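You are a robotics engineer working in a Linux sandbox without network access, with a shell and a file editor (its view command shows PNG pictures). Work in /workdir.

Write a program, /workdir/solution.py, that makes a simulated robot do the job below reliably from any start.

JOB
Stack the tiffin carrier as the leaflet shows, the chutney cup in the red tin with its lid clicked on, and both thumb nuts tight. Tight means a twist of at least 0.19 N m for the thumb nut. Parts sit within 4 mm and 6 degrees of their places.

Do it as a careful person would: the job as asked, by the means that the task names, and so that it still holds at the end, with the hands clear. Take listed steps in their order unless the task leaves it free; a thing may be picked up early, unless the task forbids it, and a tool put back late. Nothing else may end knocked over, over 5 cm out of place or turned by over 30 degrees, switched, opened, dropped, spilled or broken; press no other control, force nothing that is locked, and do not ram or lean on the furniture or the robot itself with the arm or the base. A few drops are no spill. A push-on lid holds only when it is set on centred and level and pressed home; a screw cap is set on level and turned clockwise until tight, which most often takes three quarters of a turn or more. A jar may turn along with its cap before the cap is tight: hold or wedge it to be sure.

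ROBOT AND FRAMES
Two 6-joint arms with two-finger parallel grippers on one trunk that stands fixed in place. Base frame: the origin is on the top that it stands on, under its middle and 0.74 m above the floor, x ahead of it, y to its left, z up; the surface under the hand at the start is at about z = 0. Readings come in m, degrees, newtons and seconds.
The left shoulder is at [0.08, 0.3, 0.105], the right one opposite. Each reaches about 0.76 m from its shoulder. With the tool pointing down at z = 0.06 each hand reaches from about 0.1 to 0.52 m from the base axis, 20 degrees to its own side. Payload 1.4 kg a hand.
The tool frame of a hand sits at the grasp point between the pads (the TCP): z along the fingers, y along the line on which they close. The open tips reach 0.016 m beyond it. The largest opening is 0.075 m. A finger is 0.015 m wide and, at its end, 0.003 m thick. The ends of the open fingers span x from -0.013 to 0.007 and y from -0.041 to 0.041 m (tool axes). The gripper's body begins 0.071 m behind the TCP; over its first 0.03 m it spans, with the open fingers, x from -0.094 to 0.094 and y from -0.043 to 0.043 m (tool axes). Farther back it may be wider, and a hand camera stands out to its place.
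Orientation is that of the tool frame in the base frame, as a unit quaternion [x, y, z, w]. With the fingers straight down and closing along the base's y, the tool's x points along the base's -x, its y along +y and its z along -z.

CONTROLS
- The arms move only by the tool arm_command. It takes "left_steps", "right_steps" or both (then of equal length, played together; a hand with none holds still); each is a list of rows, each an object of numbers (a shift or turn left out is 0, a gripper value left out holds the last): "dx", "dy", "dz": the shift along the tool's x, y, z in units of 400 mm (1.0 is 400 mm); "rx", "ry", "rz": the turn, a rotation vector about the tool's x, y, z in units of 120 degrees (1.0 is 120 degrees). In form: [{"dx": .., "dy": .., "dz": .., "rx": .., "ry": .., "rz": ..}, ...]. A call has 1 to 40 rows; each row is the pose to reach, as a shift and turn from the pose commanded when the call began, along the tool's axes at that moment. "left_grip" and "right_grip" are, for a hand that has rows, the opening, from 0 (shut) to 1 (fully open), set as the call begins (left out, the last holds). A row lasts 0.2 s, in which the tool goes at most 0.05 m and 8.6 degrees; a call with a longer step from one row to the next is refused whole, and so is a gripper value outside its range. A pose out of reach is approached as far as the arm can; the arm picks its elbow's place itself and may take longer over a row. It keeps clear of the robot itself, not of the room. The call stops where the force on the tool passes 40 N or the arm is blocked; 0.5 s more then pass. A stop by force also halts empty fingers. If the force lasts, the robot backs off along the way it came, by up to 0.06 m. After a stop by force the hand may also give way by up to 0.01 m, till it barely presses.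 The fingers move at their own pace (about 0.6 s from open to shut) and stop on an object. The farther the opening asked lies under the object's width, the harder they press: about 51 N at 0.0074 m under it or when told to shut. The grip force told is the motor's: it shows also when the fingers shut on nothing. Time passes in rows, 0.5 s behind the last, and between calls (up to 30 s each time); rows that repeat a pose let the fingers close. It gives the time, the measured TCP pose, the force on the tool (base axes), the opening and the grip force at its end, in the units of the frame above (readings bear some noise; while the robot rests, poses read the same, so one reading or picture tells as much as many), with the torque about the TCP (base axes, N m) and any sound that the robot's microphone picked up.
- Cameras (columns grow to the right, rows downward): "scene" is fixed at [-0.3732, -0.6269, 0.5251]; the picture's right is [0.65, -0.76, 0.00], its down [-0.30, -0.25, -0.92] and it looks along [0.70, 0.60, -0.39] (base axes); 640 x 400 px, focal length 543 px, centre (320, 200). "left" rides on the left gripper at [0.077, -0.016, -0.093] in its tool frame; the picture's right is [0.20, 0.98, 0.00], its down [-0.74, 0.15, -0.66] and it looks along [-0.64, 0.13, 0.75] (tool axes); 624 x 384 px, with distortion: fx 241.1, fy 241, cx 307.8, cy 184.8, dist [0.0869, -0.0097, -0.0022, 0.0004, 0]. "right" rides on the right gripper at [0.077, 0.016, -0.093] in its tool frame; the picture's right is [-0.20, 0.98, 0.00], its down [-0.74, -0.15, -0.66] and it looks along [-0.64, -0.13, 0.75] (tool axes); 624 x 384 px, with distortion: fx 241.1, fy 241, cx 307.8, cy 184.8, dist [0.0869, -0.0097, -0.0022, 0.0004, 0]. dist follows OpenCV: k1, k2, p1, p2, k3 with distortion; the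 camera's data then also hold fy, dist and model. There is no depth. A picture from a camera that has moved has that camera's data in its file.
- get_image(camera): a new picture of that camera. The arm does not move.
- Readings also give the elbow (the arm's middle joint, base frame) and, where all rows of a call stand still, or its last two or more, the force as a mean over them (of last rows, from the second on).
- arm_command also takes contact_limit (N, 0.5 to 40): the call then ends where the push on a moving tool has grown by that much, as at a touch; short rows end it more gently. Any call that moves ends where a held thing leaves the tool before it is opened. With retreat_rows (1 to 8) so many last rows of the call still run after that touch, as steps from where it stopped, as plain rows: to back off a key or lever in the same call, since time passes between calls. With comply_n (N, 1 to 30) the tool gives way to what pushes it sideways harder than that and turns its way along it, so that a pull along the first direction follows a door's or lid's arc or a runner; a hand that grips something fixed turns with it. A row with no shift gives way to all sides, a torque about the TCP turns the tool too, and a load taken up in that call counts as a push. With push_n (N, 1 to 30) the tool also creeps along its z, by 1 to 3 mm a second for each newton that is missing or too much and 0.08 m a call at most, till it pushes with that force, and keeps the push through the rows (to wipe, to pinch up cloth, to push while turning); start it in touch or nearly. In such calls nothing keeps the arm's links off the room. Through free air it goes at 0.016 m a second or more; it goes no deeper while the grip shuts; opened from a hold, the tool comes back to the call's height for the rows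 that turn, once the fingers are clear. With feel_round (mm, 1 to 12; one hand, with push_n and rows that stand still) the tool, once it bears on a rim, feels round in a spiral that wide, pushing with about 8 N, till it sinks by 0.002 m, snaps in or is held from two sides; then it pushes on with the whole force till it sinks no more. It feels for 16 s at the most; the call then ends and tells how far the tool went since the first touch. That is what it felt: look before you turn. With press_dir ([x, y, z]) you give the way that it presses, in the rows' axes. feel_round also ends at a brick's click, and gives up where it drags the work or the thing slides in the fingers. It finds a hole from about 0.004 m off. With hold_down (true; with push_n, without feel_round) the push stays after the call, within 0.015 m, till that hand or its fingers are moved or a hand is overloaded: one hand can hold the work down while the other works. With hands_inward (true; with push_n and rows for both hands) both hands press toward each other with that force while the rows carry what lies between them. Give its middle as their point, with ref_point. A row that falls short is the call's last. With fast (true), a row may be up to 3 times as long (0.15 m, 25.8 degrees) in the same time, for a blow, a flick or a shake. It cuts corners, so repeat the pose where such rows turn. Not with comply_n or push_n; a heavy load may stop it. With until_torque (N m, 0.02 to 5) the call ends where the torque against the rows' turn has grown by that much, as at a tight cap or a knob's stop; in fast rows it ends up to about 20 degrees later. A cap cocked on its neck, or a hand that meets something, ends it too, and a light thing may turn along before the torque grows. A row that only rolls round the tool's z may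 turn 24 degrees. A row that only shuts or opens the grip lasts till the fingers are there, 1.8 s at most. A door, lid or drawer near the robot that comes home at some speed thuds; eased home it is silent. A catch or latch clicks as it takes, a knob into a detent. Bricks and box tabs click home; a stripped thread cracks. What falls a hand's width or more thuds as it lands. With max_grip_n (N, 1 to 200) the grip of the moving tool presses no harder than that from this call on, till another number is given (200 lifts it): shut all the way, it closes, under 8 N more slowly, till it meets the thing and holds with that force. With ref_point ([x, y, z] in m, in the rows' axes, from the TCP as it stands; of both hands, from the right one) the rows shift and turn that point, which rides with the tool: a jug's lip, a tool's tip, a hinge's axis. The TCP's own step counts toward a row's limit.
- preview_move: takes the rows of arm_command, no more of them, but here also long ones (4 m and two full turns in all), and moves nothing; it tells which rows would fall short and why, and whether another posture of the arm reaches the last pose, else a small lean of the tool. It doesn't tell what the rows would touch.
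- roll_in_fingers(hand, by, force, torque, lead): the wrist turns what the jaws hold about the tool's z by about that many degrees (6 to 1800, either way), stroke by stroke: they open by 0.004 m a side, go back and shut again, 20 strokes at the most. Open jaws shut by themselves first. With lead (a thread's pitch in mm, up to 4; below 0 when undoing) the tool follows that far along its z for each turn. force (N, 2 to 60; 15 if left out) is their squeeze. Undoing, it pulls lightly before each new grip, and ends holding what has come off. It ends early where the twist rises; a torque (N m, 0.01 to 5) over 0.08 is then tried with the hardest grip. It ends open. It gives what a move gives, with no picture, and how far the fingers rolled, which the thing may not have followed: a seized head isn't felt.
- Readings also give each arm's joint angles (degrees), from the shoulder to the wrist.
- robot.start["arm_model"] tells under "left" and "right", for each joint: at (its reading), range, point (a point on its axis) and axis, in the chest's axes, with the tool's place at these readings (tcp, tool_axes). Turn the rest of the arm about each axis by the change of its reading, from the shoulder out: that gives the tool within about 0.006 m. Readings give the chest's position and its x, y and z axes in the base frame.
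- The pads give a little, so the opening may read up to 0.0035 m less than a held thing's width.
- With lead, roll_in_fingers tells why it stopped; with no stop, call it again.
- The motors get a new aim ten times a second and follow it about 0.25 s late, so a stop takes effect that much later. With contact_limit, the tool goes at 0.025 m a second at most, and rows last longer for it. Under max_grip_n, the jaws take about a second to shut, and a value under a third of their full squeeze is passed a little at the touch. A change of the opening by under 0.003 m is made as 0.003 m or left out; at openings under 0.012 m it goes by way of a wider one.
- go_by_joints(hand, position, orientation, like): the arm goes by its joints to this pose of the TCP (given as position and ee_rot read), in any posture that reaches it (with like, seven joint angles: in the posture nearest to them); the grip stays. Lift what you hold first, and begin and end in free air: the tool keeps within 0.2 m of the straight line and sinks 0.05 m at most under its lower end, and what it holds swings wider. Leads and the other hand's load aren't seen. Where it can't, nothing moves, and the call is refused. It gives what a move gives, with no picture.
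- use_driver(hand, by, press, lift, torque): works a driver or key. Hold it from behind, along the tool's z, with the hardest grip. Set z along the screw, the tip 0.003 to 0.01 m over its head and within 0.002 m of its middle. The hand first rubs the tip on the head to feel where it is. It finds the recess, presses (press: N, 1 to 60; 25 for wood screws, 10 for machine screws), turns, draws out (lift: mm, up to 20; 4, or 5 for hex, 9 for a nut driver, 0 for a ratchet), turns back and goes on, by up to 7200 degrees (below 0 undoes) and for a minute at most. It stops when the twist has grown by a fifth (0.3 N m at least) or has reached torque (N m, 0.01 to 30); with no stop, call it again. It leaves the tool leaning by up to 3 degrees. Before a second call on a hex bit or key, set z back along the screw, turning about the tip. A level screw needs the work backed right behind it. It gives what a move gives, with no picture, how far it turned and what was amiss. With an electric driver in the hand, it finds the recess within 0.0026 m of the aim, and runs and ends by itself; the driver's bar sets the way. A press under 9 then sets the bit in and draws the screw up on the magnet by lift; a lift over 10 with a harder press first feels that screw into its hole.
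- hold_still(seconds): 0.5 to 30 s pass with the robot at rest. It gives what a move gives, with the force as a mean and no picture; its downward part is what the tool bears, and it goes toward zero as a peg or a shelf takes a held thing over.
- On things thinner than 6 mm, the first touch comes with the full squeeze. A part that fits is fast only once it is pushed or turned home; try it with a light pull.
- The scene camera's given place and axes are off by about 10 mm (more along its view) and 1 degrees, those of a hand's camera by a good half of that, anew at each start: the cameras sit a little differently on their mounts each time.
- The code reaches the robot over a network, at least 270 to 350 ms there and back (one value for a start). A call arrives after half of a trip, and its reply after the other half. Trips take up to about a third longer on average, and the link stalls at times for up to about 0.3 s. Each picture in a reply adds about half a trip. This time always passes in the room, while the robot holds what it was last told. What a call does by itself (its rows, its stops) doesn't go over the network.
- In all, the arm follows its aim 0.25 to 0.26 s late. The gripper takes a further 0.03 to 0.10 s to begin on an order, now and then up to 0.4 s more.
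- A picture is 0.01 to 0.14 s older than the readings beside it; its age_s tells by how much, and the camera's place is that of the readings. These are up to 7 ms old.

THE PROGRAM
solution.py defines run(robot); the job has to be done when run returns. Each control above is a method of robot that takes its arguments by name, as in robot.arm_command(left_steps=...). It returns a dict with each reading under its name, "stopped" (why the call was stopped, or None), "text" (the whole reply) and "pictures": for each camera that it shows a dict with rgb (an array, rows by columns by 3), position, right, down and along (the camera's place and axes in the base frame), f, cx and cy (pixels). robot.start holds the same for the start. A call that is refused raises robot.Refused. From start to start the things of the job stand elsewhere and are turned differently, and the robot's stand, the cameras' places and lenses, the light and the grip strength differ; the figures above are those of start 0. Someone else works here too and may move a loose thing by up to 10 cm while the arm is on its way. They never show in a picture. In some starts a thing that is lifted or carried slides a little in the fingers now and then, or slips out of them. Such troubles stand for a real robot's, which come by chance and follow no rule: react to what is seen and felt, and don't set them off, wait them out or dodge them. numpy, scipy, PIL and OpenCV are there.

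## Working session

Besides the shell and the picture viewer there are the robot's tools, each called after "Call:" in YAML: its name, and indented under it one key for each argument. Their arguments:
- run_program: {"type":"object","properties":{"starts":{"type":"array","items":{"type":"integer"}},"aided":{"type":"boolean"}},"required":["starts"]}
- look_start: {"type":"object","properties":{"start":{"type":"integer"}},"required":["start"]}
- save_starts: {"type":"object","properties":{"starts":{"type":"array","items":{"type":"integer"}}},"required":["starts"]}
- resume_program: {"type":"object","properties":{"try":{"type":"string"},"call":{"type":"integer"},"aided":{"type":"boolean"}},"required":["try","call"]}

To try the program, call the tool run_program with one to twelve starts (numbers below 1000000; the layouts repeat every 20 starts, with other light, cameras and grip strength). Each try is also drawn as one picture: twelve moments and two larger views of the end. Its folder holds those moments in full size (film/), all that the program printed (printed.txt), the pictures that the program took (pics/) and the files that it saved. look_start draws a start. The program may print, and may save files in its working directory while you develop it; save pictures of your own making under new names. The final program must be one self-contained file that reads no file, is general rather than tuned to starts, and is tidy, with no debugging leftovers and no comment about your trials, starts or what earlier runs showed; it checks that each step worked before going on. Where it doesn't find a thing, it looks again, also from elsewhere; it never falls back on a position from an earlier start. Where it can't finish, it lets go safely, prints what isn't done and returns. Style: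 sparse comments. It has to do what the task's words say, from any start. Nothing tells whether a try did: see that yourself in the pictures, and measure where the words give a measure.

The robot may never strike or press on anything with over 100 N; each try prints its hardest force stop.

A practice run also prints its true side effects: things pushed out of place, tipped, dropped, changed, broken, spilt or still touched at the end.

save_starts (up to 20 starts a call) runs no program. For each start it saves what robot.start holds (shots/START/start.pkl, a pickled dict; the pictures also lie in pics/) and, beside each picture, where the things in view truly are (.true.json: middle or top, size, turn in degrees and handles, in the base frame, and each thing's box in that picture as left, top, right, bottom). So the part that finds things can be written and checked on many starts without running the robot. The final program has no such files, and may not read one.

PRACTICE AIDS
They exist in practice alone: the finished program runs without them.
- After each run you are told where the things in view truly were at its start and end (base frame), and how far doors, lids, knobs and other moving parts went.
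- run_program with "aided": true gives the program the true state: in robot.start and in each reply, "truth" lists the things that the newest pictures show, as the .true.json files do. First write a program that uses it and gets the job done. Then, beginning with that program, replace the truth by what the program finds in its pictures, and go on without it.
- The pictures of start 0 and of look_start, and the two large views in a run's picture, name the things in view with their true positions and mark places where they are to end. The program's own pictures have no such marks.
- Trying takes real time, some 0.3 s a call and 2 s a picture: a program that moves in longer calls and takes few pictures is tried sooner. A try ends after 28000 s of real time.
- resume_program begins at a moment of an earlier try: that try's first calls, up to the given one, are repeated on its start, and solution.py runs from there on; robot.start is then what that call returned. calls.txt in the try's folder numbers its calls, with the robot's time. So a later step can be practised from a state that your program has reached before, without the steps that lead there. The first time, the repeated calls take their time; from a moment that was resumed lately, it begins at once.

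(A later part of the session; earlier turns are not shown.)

```bash
cd /workdir; cat src/job.py | sed -n 371,722p
```

```text
            thing.known = False
            raise Setback("the %s isn't where it was" % thing.name)
        for _ in range(3):
            if gap(low, thing.pose() @ grasp)[0] > 0.012:
                raise Setback("the %s has been moved" % thing.name)
            arm.settle(drawn_off(thing.pose() @ grasp, 0.03))
            self.look(arm, self.scene.things)
            if gap(arm.pose(), drawn_off(thing.pose() @ grasp, 0.03))[0] < 0.002:
                break
        arm.slide(thing.pose() @ grasp, 0.03)
        arm.nudge(thing.pose() @ grasp, 0.0018)
        debug("grasp", arm, thing, grasp)
        if gap(arm.pose(), thing.pose() @ grasp)[0] > 0.005:
            step.tried[arm.side] += 1
            raise Setback("the hand can't get to the %s" % thing.name)
        local = inv(arm.pose()) @ thing.pose()
        if not max(hold.width - 0.0035, EMPTY) < arm.grip(0, hold.force) < hold.width + 0.003:
            arm.grip(hold.gape)
            thing.loosen(spread_of(4, 2, 0, 4 * thing.eared))
            raise Setback("the fingers didn't get the %s" % thing.name)
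        thing.reset(arm.hand.tool, shift(0, (inv(grasp) - local)[1, 3], 0) @ local, spread_of(2, 2, 3, 3 if thing.eared else 0.3))
        arm.rise()
        self.watch(arm)
        debug("lifted", arm, thing, grasp)

    def fetch(self, step):
        """Take the thing in a hold that can set it in place, by way of a better berth if it lies badly."""
        for bearable in (4, 7, 12, np.inf):
            cost, arm, grasp = self.choose(step)
            if cost < bearable:
                self.pick(arm, step, grasp)
                return arm
            cost, arm, grasp = self.relay(step)
            if cost < bearable + 8:
                self.pick(arm, step, grasp)
                self.set_aside(arm, step)
        step.thing.known = False
        raise Setback("no hand can take the %s to its place" % step.thing.name)

    # ---- placing

    def set_aside(self, arm, step):
        thing = step.thing
        berths, unfit = self.berths(thing)
        cost = unfit + strain(arm, berths @ inv(thing.local), 0.06, step.hold.loose, [thing])
        if not np.isfinite(cost).any():
            raise Setback("there is no room to set the %s down" % thing.name)
        berth = berths[cost.argmin()]
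        low = berth @ inv(thing.local)
        self.make_way(arm, raised(low, 0.06), self.column(arm, low, 0.06, step.hold.loose))
        self.watch(arm)
        arm.slide(raised(berth @ inv(thing.local), -0.002), 0.03)
        arm.grip(step.hold.loose)
        thing.reset(None, berth, spread_of(3, 2, 3, 3 * thing.eared))
        thing.tumbled = True
        arm.rise()
        if thing not in self.look(arm):
            thing.known = False
            raise Setback("the %s has rolled away" % thing.name)

    def bring(self, arm, step):
        cost = step.strain(arm, step.tool(step.seat, step.spins))
        if np.isinf(cost.min()):
            raise Setback("the %s can't be set in place as it is held" % step.thing.name)
        step.spin = step.spins[cost.argmin()]
        self.make_way(arm, step.tool(step.top()), self.shaft(arm, step))

    def align(self, arm, step, height, tolerance, tries):
        for i in range(tries):
            arm.settle(step.tool(height))
            self.inspect(arm, step)
            beside, heights = step.offsets()
            if beside.max() < tolerance * (1 + 0.25 * i) and np.abs(heights - height).max() < 0.003:
                return

    def jostled(self, arm, step):
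        """Look again after the thing may have touched its base."""
        step.thing.loosen(spread_of(1, 1.5, 2, 1))
        self.scene.frame.loosen(spread_of(1, 0, 0, 0.8))
        self.inspect(arm, step)

    def insert(self, arm, step):
        poised, frame = step.mouth + 0.005, self.scene.frame
        known = self.assist(arm, step, None)
        if not self.inspect(arm, step):
            frame.loosen(spread_of(15, 0, 0, 8))
            known = self.assist(arm, step, known)
            if not self.inspect(arm, step):
                frame.known = bool(self.scene.stack())
                raise Setback("the %s isn't where it was" % step.base.name)
        if step.offsets()[0].max() > 0.025:
            raise Setback("the %s has been moved" % step.base.name)
        if step.offsets()[0].max() > 0.004:
            self.align(arm, step, step.top(), 0.003, 4)
        arm.slide(step.tool(poised + 0.007), 0.04, 0)
        self.align(arm, step, poised, 0.0015, 2)
        for _ in range(3):
            known = self.assist(arm, step, known)
            self.inspect(arm, step)
            if step.offsets()[0].max() > 0.0006:
                self.align(arm, step, poised, 0.0006, 5)
            for depth in (0.012, 0.022):
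                arm.slide(raised(arm.pose(), max(step.mouth - depth, step.seat - depth / 4) - step.offsets()[1].mean()), 0.008)
                self.jostled(arm, step)
                beside, heights = step.offsets()
                if heights.max() < max(step.mouth - 0.006, step.seat + 0.002) and beside.max() < 0.005:
                    return
                if heights.max() > step.mouth - 0.001 or beside.max() > 0.005:
                    break
            arm.slide(raised(arm.pose(), poised + 0.002 - step.offsets()[1].min()), 0.02, 0)
            step.thing.loosen(spread_of(1, 1.5, 2, 1))
            frame.loosen(spread_of(1, 0, 0, 0.8))
            self.align(arm, step, poised, 0.0015, 2)
        raise Setback("the %s doesn't go in" % step.thing.name)

    def lower(self, arm, step):
        if step.offsets()[1].mean() > step.seat + 0.016:
            arm.slide(step.tool(step.seat + 0.012), 0.04, 0)
        arm.slide(step.tool(step.seat - 0.003), 0.012)
        self.scene.frame.loosen(spread_of(2, 0, 0, 1.5))
        self.jostled(arm, step)

    def start_thread(self, arm, step):
        """Give the nut that is still in the hand a first turn, so that it takes the thread."""
        first = yaw_of(step.thing.pose())
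        winder, headings = Winder(arm, step, inv(step.thing.local), first, first), first - np.arange(0, 95, 5.0)
        able = strain(arm, winder.poses(headings[1:]), step.top() - step.seat, NUT_OPEN, [step.thing]) < 6
        headings = headings[:np.cumprod(able).sum() + 1]
        swept = arm.balls(arm.joints_for(winder.poses(headings)), NUT_OPEN).reshape(-1, 4)
        if apart(arm.other.balls(arm.other.q), swept).min() < BERTH + 0.005:
            arm.other.travel(arm.other.rest)
        debug("note first stroke", headings[0] - headings[-1])
        stroke({winder: headings[-1]}, None, 5, {winder: -0.002 * UP})
        self.scene.frame.loosen(spread_of(1.5, 0, 0, 1.5))

    def release(self, arm, step):
        thing = step.thing
        arm.grip(NUT_OPEN if step.thread else step.hold.loose)
        thing.reset(step.base, step.nearest_seat(), spread_of(2, 3, 4, 1.5 * thing.eared))
        self.scene.frame.loosen(spread_of(1, 0, 0, 1))
        arm.slide(drawn_off(arm.pose(), min(0.028, step.top() - step.seat)), 0.05)
        self.look(arm)
        arm.rise()

    def press_cap(self, step):
        """Press on the middle of the cup's lid with shut fingers, harder each time, until it snaps."""
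        cap, options = step.thing, []

        def touching(style):
            return shift(*apply(cap.pose(), (0, 0, CAP_HEIGHT))) @ style

        for arm in self.arms:
            heading = deg(np.arctan2(*(cap.pose()[:3, 3] - arm_root(arm.side))[1::-1]))
            styles = turn("z", heading) @ leaning(np.arange(10, 46, 5.0)) @ shift(*-FINGERTIP)
            cost = strain(arm, touching(styles), 0.06, 0.0, [cap]) + np.arange(len(styles)) * 0.2
            options.append((cost.min() + 3 * gap(arm.pose(), cap.pose())[0], arm, styles[cost.argmin()]))
        _, arm, style = min(options, key=lambda option: option[0])
        self.make_way(arm, raised(touching(style), 0.06), self.column(arm, touching(style), 0.06, 0.0), 0.0)
        for force in (30, 42, 58):
            for _ in range(2):
                arm.settle(raised(touching(style), 0.008))
                self.look(arm)
            arm.slide(raised(touching(style), -0.001), 0.01)
            arm.press(force)
            debug("pressed", force, arm.heard)
            cap.loosen(spread_of(1, 2, 2, 0))
            self.scene.frame.loosen(spread_of(1.5, 0, 0, 1))
            arm.slide(raised(arm.pose(), 0.012), 0.03)
            self.look(arm)
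            if self.snapped():
                break
        arm.rise()

    def snapped(self):
        return any("snap" in arm.heard for arm in self.arms)

    def put(self, step):
        thing, scene = step.thing, self.scene
        scene.focus = [thing, step.base]
        if not scene.frame.known:
            self.search(scene.frame)
        if not thing.known:
            over_base = norm((thing.pose() - step.base.pose())[:2, 3]) < 0.1
            self.search(thing, [step.base.pose() @ step.nearest_seat(), thing.pose()] if over_base else [])
        if thing.held() or step.redo or not step.seated():
            arm = self.holder() or self.fetch(step)
            self.bring(arm, step)
            step.redo, arm.heard, arm.other.heard = False, "", ""
            self.insert(arm, step)
            if step.thread:
                self.start_thread(arm, step)
            else:
                self.lower(arm, step)
            self.release(arm, step)
        self.confirm(step)
        if thing is scene.cap and not self.snapped():
            self.press_cap(step)
            self.confirm(step)
            if not self.snapped():
                step.redo = True
                raise Setback("the cup's lid doesn't click")

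    # ---- fastening

    def follow(self, arm):
        """Keep track of the carrier, which the hands may have shifted."""
        scene = self.scene
        for spread in (2, 8):
            scene.frame.loosen(spread_of(spread, 0, 0, spread))
            if len(self.look(arm, scene.stack()[-3:] + scene.nuts)) > 1:
                return
        raise Setback("the carrier is out of sight")

    def swing_back(self, winders, busy, count):
        """Open both hands, take the busy ones back to the start of their sweeps, and look with each in its turn."""
        stroke({w: w.first if w in busy else w.heading() for w in winders}, NUT_OPEN, 7.5)
        self.follow(busy[count % len(busy)].arm)

    def run_down(self, winders):
        """Spin both nuts down with a pinch so light that it slips where they meet the handle."""
        for count in range(int(1.5 * 360 * winders[0].step.thread / THREAD_PITCH / winders[0].sweep)):
            high = [w for w in winders if w.height() > NUT_SEAT and w.step.peak < FIRM]
            if not high:
                return
            self.swing_back(winders, high, count)
            stroke({w: w.last if w in high else w.heading() for w in winders}, NUT_PINCH, 6,
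                   {w: w.pull() - 0.0015 * UP * (count < 2) for w in winders})
            for winder in high:
                winder.turned(0.95 * winder.sweep)
            debug("wound", winders)
        if max(w.height() for w in winders) > NUT_SEAT + 0.003:
            raise Setback("a nut doesn't go down")

    def gauge_friction(self, winders):
        """Note what torque each arm reads as it turns with open fingers."""
        self.swing_back(winders, winders, 0)
        readings = []
        for share in (0.3, 0.6, 0.9):
            stroke({w: w.first - share * w.sweep for w in winders}, None, 6)
            readings.append([w.twist() for w in winders])
        debug("note friction", np.round(readings, 2).T.tolist())
        for winder, friction in zip(winders, np.mean(readings, 0)):
            winder.friction = friction

    def tighten(self, winders):
        """Turn the nuts bit by bit with the full grip until each is tight; returns how far that took."""
        surplus, went = dict.fromkeys(winders, 0.0), dict.fromkeys(winders, 0.0)
        for count in range(int(1800 / winders[0].sweep)):
            self.swing_back(winders, [w for w in winders if surplus[w] < SURPLUS], count)
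            stroke({w: w.heading() for w in winders}, 0.0, 6)
            if any(abs(w.arm.hand.opening - 2 * NUT_RADIUS) > 0.003 for w in winders):
                raise Setback("the fingers didn't get the nuts")
            for _ in range(int(winders[0].sweep / 6)):
                angles = {w: w.next_angle() for w in winders if surplus[w] < SURPLUS and w.heading() > w.last + 6}
                if not angles:
                    break
                stroke({w: w.heading() - angles.get(w, 0) for w in winders}, None, 5)
                for winder, angle in angles.items():
                    winder.turned(0.9 * angle)
                    winder.step.peak = max(winder.step.peak, winder.twist())
                    surplus[winder] += max(winder.twist() - FIRM, 0)
                    went[winder] += angle
                debug("twisted", winders, angles, surplus)
            if min(surplus.values()) >= SURPLUS:
                return max(went.values())
        raise Setback("a nut doesn't get tight")

    def fasten(self, steps):
        self.scene.frame.loosen(spread_of(6, 0, 0, 6) * bool(self.attempt))
        for step in steps:
            self.put(step)
        self.scene.focus = []
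        first, second = winders = widest_sweeps(self.arms, steps, min(self.attempt, 3) / 10)
        debug("note sweeps", [(w.step.x, round(w.first), round(w.last), round(180 - tilt_of(w.style))) for w in winders])
        self.make_way(first.arm, first.backed(0.035), self.column(first.arm, first.backed(0.035), 0, NUT_OPEN), NUT_OPEN)
        second.arm.travel(second.arm.joints_for(second.backed(0.035)), NUT_OPEN)
        for start, end in ((0.035, 0.018), (0.018, 0)):
            for arm in self.arms:
                self.follow(arm)
            plunge(winders, start, end)
        self.run_down(winders)
        self.gauge_friction(winders)
        self.tighten(winders)
        if not any(self.tighten(winders) < 70 for _ in range(3)):
            raise Setback("the nuts keep giving")
        debug("probe", winders)
        stroke({w: w.heading() for w in winders}, NUT_OPEN, 6)
        stroke({w: (w.first + w.last) / 2 for w in winders}, None, 6)
        plunge(winders, 0, 0.035)
        for arm in self.arms:
            self.follow(arm)
        debug("wound", winders)
        if not all(step.seated() for step in self.steps[-4:]) or max(w.height() for w in winders) > NUT_SEAT + 0.0025:
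            raise Setback("the nuts aren't down on the handle")

    # ---- seeing it through

    def recover(self, patience=1):
        """Get the hands clear; a thing that has been fumbled too often is set down to be taken afresh."""
        for arm in self.arms:
            if not arm.held() and arm.hand.opening > EMPTY and arm.reading[arm.side + "_grip_force"] > 2:
                arm.grip(arm.hand.opening + 0.012)
            with suppress(Setback):
                arm.rise()
        for step in self.steps:
            if step.thing.held():
                step.fumbles += 1
                if step.fumbles > patience:
                    self.set_aside(self.holder(), step)
                    step.fumbles = 0

    def holder(self):
        return next((arm for arm in self.arms if arm.held()), None)

    def persist(self, action, *arguments):
        """Repeat an action, from wherever the last attempt left things, until it has worked."""
        for attempt in range(7):
            self.attempt = attempt
            try:
                if attempt:
                    self.recover()
                return action(*arguments)
            except (Setback, self.robot.Refused) as setback:
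                debug("setback", setback)
                reason = str(setback)
        raise Unfinished(reason)

    def withdraw(self):
        self.recover(patience=0)
        for arm in sorted(self.arms, key=lambda arm: -arm.pose()[2, 3]):
            arm.travel(arm.rest)

    def run(self):
        tasks = [("setting the %s in place" % step.thing.name, self.put, step) for step in self.steps]
        tasks.append(("tightening the nuts", self.fasten, self.steps[-2:]))
        try:
            self.persist(self.survey)
            for thing in self.scene.things:
                if not thing.known:
                    with suppress(Unfinished):
                        self.persist(self.search, thing)
            while tasks:
                debug("step", tasks[0][0])
                self.persist(*tasks[0][1:])
                del tasks[0]
            print("The carrier is stacked and both nuts are tight.")
        except Unfinished as reason:
            print("Stopped, since %s. Not done: %s." % (reason, ", ".join(task[0] for task in tasks)))
        try:
            self.persist(self.withdraw)
        except Unfinished as reason:
            print("The hands aren't back at rest, since %s." % reason)
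```

```bash
cd /workdir; cat src/picture.py; cat src/dev.py; cat tmp/t5.py; cat tmp/off.py
```

```text
# ---------------------------------------------------------------- pictures

BINS = 8
WORTH = 20
ELITE = 24
RANDOM = np.random.default_rng(0)


def camera_pose(data):
    return pose(Rotation.from_matrix(np.c_[data["right"], data["down"], data["along"]]).as_matrix(), data["position"])


def bin_of(normals):
    return np.round(np.arctan2(normals[:, 1], normals[:, 0]) / np.pi * BINS).astype(int) % BINS


class Edges:
    """The edges of an image, by direction."""

    def __init__(self, tone, grain=None):
        self.slope = [cv2.Scharr(tone, cv2.CV_32F, dx, 1 - dx, scale=1 / 32) for dx in (1, 0)]
        self.grain = grain or max(0.35, float(np.median(np.sqrt((self.slope[0] ** 2).sum(2)))))
        gx, gy = self.slope
        xx, xy, yy = (gx * gx).sum(2), (gx * gy).sum(2), (gy * gy).sum(2)
        self.ridges, self.maps = [], {}
        for a in np.arange(BINS) * np.pi / BINS:
            c, s = float(np.cos(a)), float(np.sin(a))
            power = np.maximum(3.5 * (c * c * xx + 2 * c * s * xy + s * s * yy) - 2.5 * (xx + yy), 0)
            crest = power > 0.6 * cv2.dilate(power, np.ones((3, 3), np.uint8))
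            self.ridges.append((100 * self.belief(np.sqrt(power)) * crest).astype(np.uint8))
        self.ridges = np.array(self.ridges)

    def belief(self, strength):
        return strength ** 2 / (strength ** 2 + (4 * self.grain) ** 2)

    def near(self, reach):
        """For each direction, how much likelier (%) than by chance an edge lies within reach of each pixel."""
        if reach not in self.maps:
            layers = []
            for ridge in self.ridges:
                wide = cv2.dilate(ridge, np.ones((reach | 1,) * 2, np.uint8)).astype(np.float32)
                wide = cv2.GaussianBlur(wide, (0, 0), 0.2 + 0.35 * reach)
                layers.append(wide - 0.8 * cv2.blur(wide, (4 * reach + 13,) * 2))
            self.maps[reach] = np.array(layers).astype(np.int8)
            self.maps[reach][:, (0, -1)] = self.maps[reach][:, :, (0, -1)] = 0
        return self.maps[reach]

    def support(self, pixels, normals, reach):
        maps = self.near(reach)
        u, v = (np.clip(pixels[..., i] + 0.5, 0, maps.shape[2 - i] - 1).astype(np.int32) for i in (0, 1))
        return maps[bin_of(normals), v, u] / np.float32(100)

    def nearest(self, pixels, normals, spread):
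        """Like offsets, but coarse, and for many sets of points at once."""
        steps = (np.linspace(-2, 2, 11) * spread).astype(np.float32)
        rows, columns = self.ridges.shape[1:]
        u, v = (np.clip(pixels[..., i, None] + (0.5 + normals[:, i, None] * steps).astype(np.float32), 0, size - 1).astype(np.int32)
                for i, size in enumerate((columns, rows)))
        votes = self.ridges.take((bin_of(normals)[:, None].astype(np.int32) * rows + v) * columns + u) * (np.exp(-0.5 * (steps / spread) ** 2) / 100)
        votes *= votes
        return votes @ steps / (votes.sum(-1) + 1e-6), np.sqrt(votes.max(-1))

    def offsets(self, pixels, normals, spread):
        """For each point, the way along its normal to the likeliest edge, and the trust in that edge."""
        reach = int(np.ceil(2.5 * spread)) + 2
        steps = np.arange(-reach, reach + 0.1, 0.5)
        gx, gy = (sample(g, pixels[:, None] + steps[:, None] * normals[:, None]) for g in self.slope)
        nx, ny = (normals[:, None, i:i + 1].astype(np.float32) for i in (0, 1))
        s = np.sqrt(np.maximum(((gx * nx + gy * ny) ** 2 - 1.5 * (gy * nx - gx * ny) ** 2).sum(2), 0))
        s = ndimage.gaussian_filter1d(s, 0.8, axis=1)
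        a, b, c = s[:, :-2], s[:, 1:-1], s[:, 2:]
        peak = (b > a) & (b >= c)
        at = steps[1:-1] + np.where(peak, 0.25 * (a - c) / np.minimum(a - 2 * b + c, -1e-6), 0)
        vote = peak * self.belief(b) * (b / (s.max(1, keepdims=True) + 1e-6)) ** 0.5 * np.exp(-0.5 * (at / spread) ** 2)
        best = np.arange(len(vote)), vote.argmax(1)
        return at[best], vote[best]


def sample(image, pixels):
    pixels = pixels.astype(np.float32)
    return cv2.remap(image, pixels[..., 0], pixels[..., 1], cv2.INTER_LINEAR, borderMode=cv2.BORDER_REPLICATE)


class Lens:
    def __init__(self, data):
        self.size = np.array(np.shape(data["rgb"])[1::-1])
        self.focal = float(data["f"]), float(data.get("fy", data["f"]))
        self.centre = float(data["cx"]), float(data["cy"])
        self.dist = [float(k) for k in data.get("dist", np.zeros(5))]

    def project(self, points):
        z = np.maximum(points[..., 2], 1e-3)
        x, y = np.clip(points[..., 0] / z, -2.2, 2.2), np.clip(points[..., 1] / z, -2.2, 2.2)
        k1, k2, p1, p2, k3 = self.dist
        r = x * x + y * y
        radial = 1 + r * (k1 + r * (k2 + r * k3))
        u = x * radial + 2 * p1 * x * y + p2 * (r + 2 * x * x)
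        v = y * radial + p1 * (r + 2 * y * y) + 2 * p2 * x * y
        return np.stack([u * self.focal[0] + self.centre[0], v * self.focal[1] + self.centre[1]], -1)

    def shows(self, points, border=4):
        pixels = self.project(points)
        return (points[..., 2] > 0.015) & ((pixels > border) & (pixels < self.size - 1 - border)).all(-1)


class Picture(Lens):
    def __init__(self, data):
        super().__init__(data)
        self.rgb = cv2.GaussianBlur(np.asarray(data["rgb"], np.float32), (0, 0), 0.7)
        self.tone = 60 * np.log1p(self.rgb / 40)
        self.edges = Edges(self.tone)
        self.blinded = cv2.erode((self.rgb.min(2) > 245).astype(np.uint8), np.ones((7, 7), np.uint8))

    def visible(self, points, shape, C, others):
        """Which points of a shape at C (camera frame) are in plain view."""
        seen = self.shows(apply(C, points))
        u, v = self.project(apply(C, points[seen])).astype(int).T
        seen[seen] = self.blinded[v, u] == 0
        if shape.hides_itself:
            seen[seen] = ~shape.hides(points[seen], inv(C)[:3, 3])
        for other, D in others:
            seen[seen] = ~other.hides(apply(inv(D) @ C, points[seen]), inv(D)[:3, 3], 0.001)
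        return seen

    def trace(self, shape, C, others, beyond=0.0):
        """The shape's visible edge points, with their normals in the picture and their weights."""
        points, tangents, weights = shape.outline(inv(C)[:3, 3])
        seen = norm(points[:, :2], axis=1) >= beyond
        seen[seen] = self.visible(points[seen], shape, C, others)
        points = points[seen]
        along = self.project(apply(C, points + tangents[seen])) - self.project(apply(C, points))
        length = norm(along, axis=1) + 1e-9
        return points, np.c_[-along[:, 1], along[:, 0]] / length[:, None], weights[seen] * np.minimum(length / 4, 1)

    def motion(self, points, normals, C):
        """How far the points move along their normals as C is twisted."""
        pixels = self.project(apply(C, points))
        J = np.stack([((self.project(apply(C, points + e * 1e-5)) - pixels) * normals).sum(1) for e in np.eye(3)], 1) / 1e-5
        return pixels, np.c_[J, np.cross(points, J)]

    def colour_match(self, shape, C, others):
        spots = shape.spots if shape.low_spots is None or unit(inv(C)[:3, 3])[2] > 0.3 else shape.low_spots
        spots = spots[self.visible(spots, shape, C, others)]
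        if len(spots) < 4:
            return 0.0
        colours = sample(self.rgb, self.project(apply(C, spots))[None])
        if shape.tinted:
            colours = np.average(colours, 1, np.ptp(colours[0], axis=1) ** 2 + 1)[None].astype(np.float32)
        hue, saturation, value = cv2.cvtColor(colours, cv2.COLOR_RGB2HSV)[0].T
        first, last, least, most = COLOURS[shape.colour]
        least = least * np.interp(value, (225, 255), (1, 0.5))
        return float(np.mean(((hue - first) % 360 < last - first) & (saturation >= least) & (saturation <= most)))

    def plan_view(self, z):
        """The edges of the plane at height z, seen from above on the table's grid."""
        points = apply(inv(self.camera), np.dstack([GRID, np.full(GRID.shape[:2], z)])).astype(np.float32)
        usable = self.shows(points) & (norm(points, axis=2) < 0.62)
        return Edges(sample(self.tone, self.project(points)), self.edges.grain).near(3) * usable


CELL = 0.002
GRID = np.dstack(np.meshgrid(np.arange(0.0, 0.68, CELL), np.arange(-0.76, 0.76, CELL)))


class Match:
    """A shape fitted to a picture, starting at C, whose twist has the covariance cov."""

    def __init__(self, picture, shape, C, cov, others, reach=np.inf, hops=2):
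        self.picture, self.shape, self.start, self.others = picture, shape, C, others
        self.twist, self.amount, self.quality, self.contrast, self.colour, self.surprise = np.zeros(6), 0, 0, 0, 0, 0
        self.prior = np.linalg.inv(cov)
        if self.retrace() and self.search(np.linalg.cholesky(cov), reach, hops):
            self.refine()

    def pose(self):
        return self.start @ twist(self.twist)

    def score(self):
        return (self.quality - 0.4) * self.amount - 0.5 * self.surprise

    def evidence(self):
        return (self.contrast - 0.36) * np.sqrt(self.amount) * (self.amount > 8)

    def retrace(self):
        self.points, self.normals, self.weights = self.picture.trace(self.shape, self.pose(), self.others)
        self.amount = self.weights.sum()
        return self.amount > 4

    def pixels_at(self, twists, points):
        R = self.start[:3, :3] @ Rotation.from_rotvec(twists[:, 3:]).as_matrix()
        return self.picture.project((points @ R.transpose(0, 2, 1) + apply(self.start, twists[:, :3])[:, None]).astype(np.float32))

    def ranked(self, tries, root, level):
        every = len(self.points) // (150 if level > 1 else 300) + 1
        support = self.picture.edges.support(self.pixels_at(tries @ root.T, self.points[::every]), self.normals[::every], level)
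        return tries[np.argsort((tries ** 2).sum(1) * (1 if level > 1 else 0.5) - every * support @ self.weights[::every])]

    def snap(self, tries, root):
        """Pull each of the tries onto the edges next to it."""
        every = len(self.points) // 150 + 1
        points, normals, weights = self.points[::every], self.normals[::every], self.weights[::every] * every
        J = self.picture.motion(points, normals, self.pose())[1] @ root
        for spread in (4, 3, 2, 1.3, 1):
            offset, trust = self.picture.edges.nearest(self.pixels_at(tries @ root.T, points), normals, spread)
            weighted = (trust * weights / spread ** 2)[..., None] * J
            pull = (weighted * offset[..., None]).sum(1) - tries
            tries = tries + np.linalg.solve(weighted.swapaxes(1, 2) @ J + np.eye(6), pull[..., None])[..., 0]
        return tries

    def search(self, root, reach, hops):
        """Random search on coarse edge maps, then hops from one close fit to the next."""
        J = self.picture.motion(self.points, self.normals, self.start)[1] @ root
        power, axes = np.linalg.eigh(J.T @ (J * self.weights[:, None]) / self.amount)
        pixels, root = np.sqrt(np.maximum(power, 1e-9)), root @ axes
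        spread = widest = np.minimum(1.3, reach / pixels)
        best = np.zeros((1, 6))
        for level in (12, 6, 3):
            if np.prod(np.maximum(1, 6 * spread * pixels / level)) > 800 or level == 3:
                count = int(np.clip(40 * np.prod(np.maximum(1, 3 * spread * pixels / level)), 200, 2500))
                tries = best[RANDOM.integers(len(best), size=count)] + RANDOM.normal(size=(count, 6)) * spread
                best = self.ranked(np.r_[best, tries], root, level)[:ELITE]
                self.twist, spread = root @ best[0], np.minimum(np.minimum(spread, 0.6), 0.4 * level / pixels)
                if not self.retrace():
                    return False
        spin = inv(root)[:, 5] * norm(root[5]) * np.isinf(reach)
        for _ in range(hops):
            best = self.ranked(np.r_[best[:1], self.snap(best, root)], root, 1)
            self.twist = root @ best[0]
            if not self.retrace():
                return False
            steps = RANDOM.normal(size=(ELITE, 6)) * np.minimum(widest, 4 / pixels) * RANDOM.uniform(0.3, 1, (ELITE, 1))
            best = best[0] + np.r_[[np.zeros(6)], steps, np.outer(np.linspace(-3, 3, 12) + RANDOM.normal() * 0.2, spin)]
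        return True

    def refine(self):
        for spread in (2.0, 1.5, 1.2, 1.0, 1.0):
            pixels, J = self.picture.motion(self.points, self.normals, self.pose())
            offset, trust = self.picture.edges.offsets(pixels, self.normals, spread)
            weighted = J * (trust * self.weights / (1 + trust @ self.weights / WORTH))[:, None]
            self.info = weighted.T @ J
            self.pull = weighted.T @ offset + self.info @ self.twist
            self.twist = np.linalg.solve(self.info + self.prior, self.pull)
            if spread == 1.5 and not self.retrace():
                return
        self.quality = float(trust @ self.weights / self.amount)
        self.contrast = float(self.picture.edges.support(pixels, self.normals, 3) @ self.weights / self.amount)
        self.surprise = float(self.twist @ self.prior @ self.twist)
        if self.shape.colour:
            self.colour = self.picture.colour_match(self.shape, self.pose(), self.others)

import pickle, traceback, sys, time
np.set_printoptions(precision=1,suppress=True,linewidth=220)
class Logger:
    def __init__(s,robot):
        s._r=robot;s.start=robot.start;s.Refused=robot.Refused;s.log=[('start',{},robot.start,None)];s.note=None;s.truth=[];s.time=0
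    def __getattr__(s,n):
        f=getattr(s._r,n)
        def call(**k):
            if s.time>CAP:raise Cap
            r=f(**k)
            r2=dict(r);s.time=r.get('time_s',s.time)
            if r.get('truth'):s.truth=r['truth']
            for l in r['text'].split('\n'):
                if 'sound' in l or 'heard' in l or 'click' in l or 'thud' in l: say('TEXT',l)
            if r.get('pictures'):
                r2['pictures']={c:dict(p,rgb=cv2.imencode('.png',p['rgb'])[1]) for c,p in r['pictures'].items()}
            s.log.append((n,k,r2,s.note));s.note=None
            return r
        return call
    def save(s):
        pickle.dump(s.log,open('log.pkl','wb'));pickle.dump(DOTS,open('dots.pkl','wb'));pickle.dump(FITS,open('fits.pkl','wb'));open('trace.txt','w').write('\n'.join(TRACE))
TN={'tiffin frame':'frame','tiffin handle':'handle','chutney cup lid':'cup lid'}
TRACE=[];DOTS={};FITS=[]
def say(*a):
    TRACE.append(f'{len(LG.log)-1:4d} {LG.time:6.1f} '+' '.join(map(str,a)))
def tru(thing):
    c=[t for t in LG.truth if TN.get(t['name'],t['name'].replace('tiffin tin','tin'))==thing.name or(t['name']=='thumb nut' and 'nut' in thing.name)]
    if not c:return None
    t=min(c,key=lambda t:norm(thing.pose()[:3,3]-t['centre']))
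    return [round(1000*x) for x in (*t['centre'][:2],*t['foot_top_z'])]+[round(t['yaw']),t['tilt']]
def six(T):return untwist(T)*np.r_[[1000]*3,[57.3]*3]
def est(t):T=t.pose();return np.r_[T[:3,3]*1000,yaw_of(T),tilt_of(T)]
def debug(kind,*a):
    if kind in('track','fingers'):
        p,t,m=a[:3]
        if m.amount>8:
            DOTS.setdefault(len(LG.log)-1,[]).append((t.name if t else 'fingers',p.project(apply(m.pose(),m.points)).astype(np.float16),m.quality,m.amount,m.surprise))
            FITS.append(dict(call=len(LG.log)-1,side=p.side,name=t.name if t else 'fingers',start=m.start,cov=inv(m.prior),C=m.pose(),q=m.quality,n=m.amount,colour=m.colour,camera=getattr(p,'camera',None),openings={k:h.opening for k,h in JOB.scene.hands.items()},others=[(next((x.name for x in JOB.scene.things if x.shape is sh),None) or next(k for k in SIDES if p.shapes[k] is sh),D) for sh,D in m.others]))
            if m.quality<.45 or m.surprise>30:say('  miss',p.side,t.name if t else 'fingers',f'n={m.amount:.0f} q={m.quality:.2f} s={m.surprise:.0f}')
    elif kind=='find':
        if a[1].tumbled:m=a[2];say('  cand',a[0].side,np.round(a[3][:3,3]*1000),f'tilt {tilt_of(a[3]):.0f} n {m.amount:.0f} q {m.quality:.2f} con {m.contrast:.2f} col {m.colour:.2f} s {m.surprise:.1f} ev {a[4]:.2f}')
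    elif kind=='step':snapshot(a[0].replace('setting the ','').replace(' in place',''))
    elif kind=='play':
        arm,q,slack=a;e=arm.q-q;say('  play',arm.side[0],np.round(q),'err',np.array2string(e,precision=2),'s',slack.astype(int),'mm',(forward(arm.side,arm.q)-forward(arm.side,q))[:3,3]*1000,'bias',np.array2string(arm.bias,precision=2))
    elif kind=='vantage':say('vantage',a[0].side,f'doubt {a[2]:.2f}',a[3].astype(int),a[4]*1000)
    elif kind in('grasp','gripped','lifted'):
        arm,t,g=a;say(kind,arm.side,t.name,'off',six(inv(g)@inv(t.pose())@arm.pose()),f'lean {180-tilt_of(g):.0f} open {arm.hand.opening*1000:.1f}',est(t),tru(t))
    elif kind=='inspect':
        arm,s=a;C,G=s.thing.seen_from(s.base);sd=np.sqrt(np.diag(G@s.thing.tracker.cov@G.T))*np.r_[[1000]*3,[57.3]*3]
        say('inspect',s.thing.name,'rel',six(inv(s.place(0))@s.thing.pose()),'sd',sd,'keys',np.ravel(s.offsets())*1000,'| est',est(s.thing),tru(s.thing),'| base',est(s.base),tru(s.base))
    elif kind=='wound':
        sc=JOB.scene;say('wound',*[f"{w.arm.side[0]} h {w.height()*1000:.1f} {tru(w.step.thing)} {wrench(w.arm)}" for w in a[0]],'| frame',est(sc.frame),tru(sc.frame))
    elif kind=='twisted':
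        say('note twisted',*[f"| {w.arm.side[0]} by {a[1].get(w,0):.0f} tw {w.twist():.2f} sur {a[2][w]:.2f} h {w.height()*1000:.1f} {wrench(w.arm)}" for w in a[0]])
    elif kind=='probe':
        truths(a[0]);PROBE and probe(a[0])
    else:say(kind,*a)
def wrench(arm):
    r=[x[2] for x in LG.log[-6:] if arm.side+'_torque' in x[2]];r=next((x for x in r[-2:] if x.get('stopped')),r[-1])
    return f"F{np.array(r[arm.side+'_contact_force'])} Tz {r[arm.side+'_torque'][2]:.2f} o {r[arm.side+'_opening']*1000:.1f} g {r[arm.side+'_grip_force']:.0f}"
PROBE=0;CAP=2200
def truths(winders):
    LG.get_image(camera='left');say('note truth',*[tru(w.step.thing) for w in winders],tru(JOB.scene.frame))
def probe(winders):
    JOB.swing_back(winders,winders,0);stroke({w:w.heading() for w in winders},0.,6);truths(winders)
    for k in range(9):
        if max(w.heading()-w.last for w in winders)<8:break
        stroke({w:w.heading()-8 for w in winders},None,5);say('note probe',*[f"| {w.arm.side[0]} {w.heading():.1f} tw {w.twist():.2f} {wrench(w.arm)}" for w in winders]);truths(winders)
        if max(w.twist() for w in winders)>PROBE:break
class Cap(BaseException):pass
def run(robot):
    global LG
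    LG=Logger(robot)
    try: main(LG)
    except Cap:print('dev time cap')
    except Exception: traceback.print_exc(file=sys.stdout,limit=-4);say(traceback.format_exc())
    finally: LG.save()
def snapshot(tag):
    sc=JOB.scene;N=sc.tracker.nodes
    d=dict(cov=sc.tracker.cov,limits=sc.limits,homes=sc.homes,nodes=[{k:(('node',N.index(v)) if isinstance(v,Node) else v) for k,v in vars(n).items() if k in('parent','local','q','first','errors','known','tumbled','misses','votes')} for n in N],
        hands={s:dict(mount=h.mount,opening=h.opening,finger_fits=h.finger_fits) for s,h in sc.hands.items()},arms=[dict(aim=a.aim,bias=a.bias,perch=a.perch) for a in JOB.arms],lens={s:vars(h.lens) for s,h in sc.hands.items()})
    pickle.dump(d,open(f'snap_{len(LG.log)-1+OFFSET}.pkl','wb'));say('SNAP',tag,len(LG.log)-1+OFFSET)
OFFSET=0
def resume(robot,folder,call):
    global JOB,OFFSET
    OFFSET=call;d=pickle.load(open(f'/workdir/runs/{folder}/snap_{call}.pkl','rb'))
    first=folder
    st=pickle.load(open('/workdir/shots/%d/start.pkl'%(int(folder.split('start')[1])%20),'rb'));robot.start=st
    JOB=Job(robot);sc=JOB.scene;N=sc.tracker.nodes;sc.tracker.cov=d['cov'];sc.limits=d['limits'];sc.homes=d.get('homes',{})
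    for n,v in zip(N,d['nodes']):
        for k,x in v.items():setattr(n,{'found':'known'}.get(k,k),N[x[1]] if isinstance(x,tuple) and x and x[0]=='node' else x)
        if isinstance(n,Linkage):n.correct(0)
    for s,h in sc.hands.items():vars(h).update(d['hands'][s]);vars(h.lens).update(d['lens'][s])
    for a,v in zip(JOB.arms,d['arms']):vars(a).update(v)
    return JOB
def main(robot):
    global JOB
    JOB=Job(robot);JOB.run()
exec(open('tmp/off.py').read())
snaps=sorted(int(f.split('_')[-1][:-4]) for f in glob.glob('runs/019_start1/snap_*'));snap=max(s for s in snaps if s<567)
restore(19,1,snap);nut=[n for n in sc.nuts if n.parent is None][0];nut.lose();feed([572,574,580,582,586,594,596]);P=sc.album
for p in P:sc.place(p)
print(tru(nut),[t for t in LG.truth if t['name']=='thumb nut'])
mid=shift(0,0,nut.height/2);c=np.array([.271,.028,.0127]);cov=np.diag(spread_of(3,3,5,.5)**2);out=[];t0=time.time()
for rest in nut.rests:
    for yaw in range(0,360,20) if 1<tilt_of(rest)<179 else [0]:
        T=standing(c[0],c[1],.002,yaw)@rest;T[:2,3]+=c[:2]-(T@mid)[:2,3]
        M=[sc.match(p,nut,T,cov) for p in P];out.append((sum(m.evidence() for m in M),round(tilt_of(rest)),yaw,np.array([m.evidence() for m in M]),np.array([m.quality for m in M]),T))
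print(time.time()-t0);np.set_printoptions(precision=2)
for o in sorted(out,key=lambda o:-o[0])[:9]:print(round(o[0],2),*o[1:5])
# offline harness: restore(run,start,snap) then feed(calls)
exec(open('tmp/lib.py').read());use('kin','shapes','things','picture','track','scene','arm','plan','job','dev')
class R:Refused=KeyError
def restore(run,start,snap):
    global L,LG,JOB,sc
    L=load(run,start);r=R();r.start=None;LG=Logger(r);JOB=resume(LG,f'{run:03d}_start{start}',snap);sc=JOB.scene;TRACE.clear()
    return sc
def feed(calls,things=None):
    for c in calls:
        sc.read(next(L[i][2] for i in range(c,-1,-1) if 'left_position' in L[i][2]))
        for side,p in L[c][2]['pictures'].items():
            LG.truth=L[c][2].get('truth') or [];sc.see(side,dict(p,rgb=cv2.imdecode(p['rgb'],1)),sc.things if things is None else things)
def show(thing,pictures,Ts,half=40,cols=4):
    ims=[]
    for T in Ts:
      for p in pictures:
        C=T if T.ndim==2 else None;C=inv(p.camera)@T;u=p.project(apply(C,[(0,0,thing.height/2)]))[0].astype(int);k=300/(2*half)
        im=cv2.resize(np.pad(p.rgb.astype(np.uint8),((300,300),(300,300),(0,0)))[u[1]+300-half:u[1]+300+half,u[0]+300-half:u[0]+300+half],(300,300),interpolation=cv2.INTER_CUBIC)
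        dots(im,p.project(apply(C,p.trace(thing.shape,C,[])[0]))-(u-half),(255,0,255),k,.8);ims.append(im)
    sheet(ims,cols)
```

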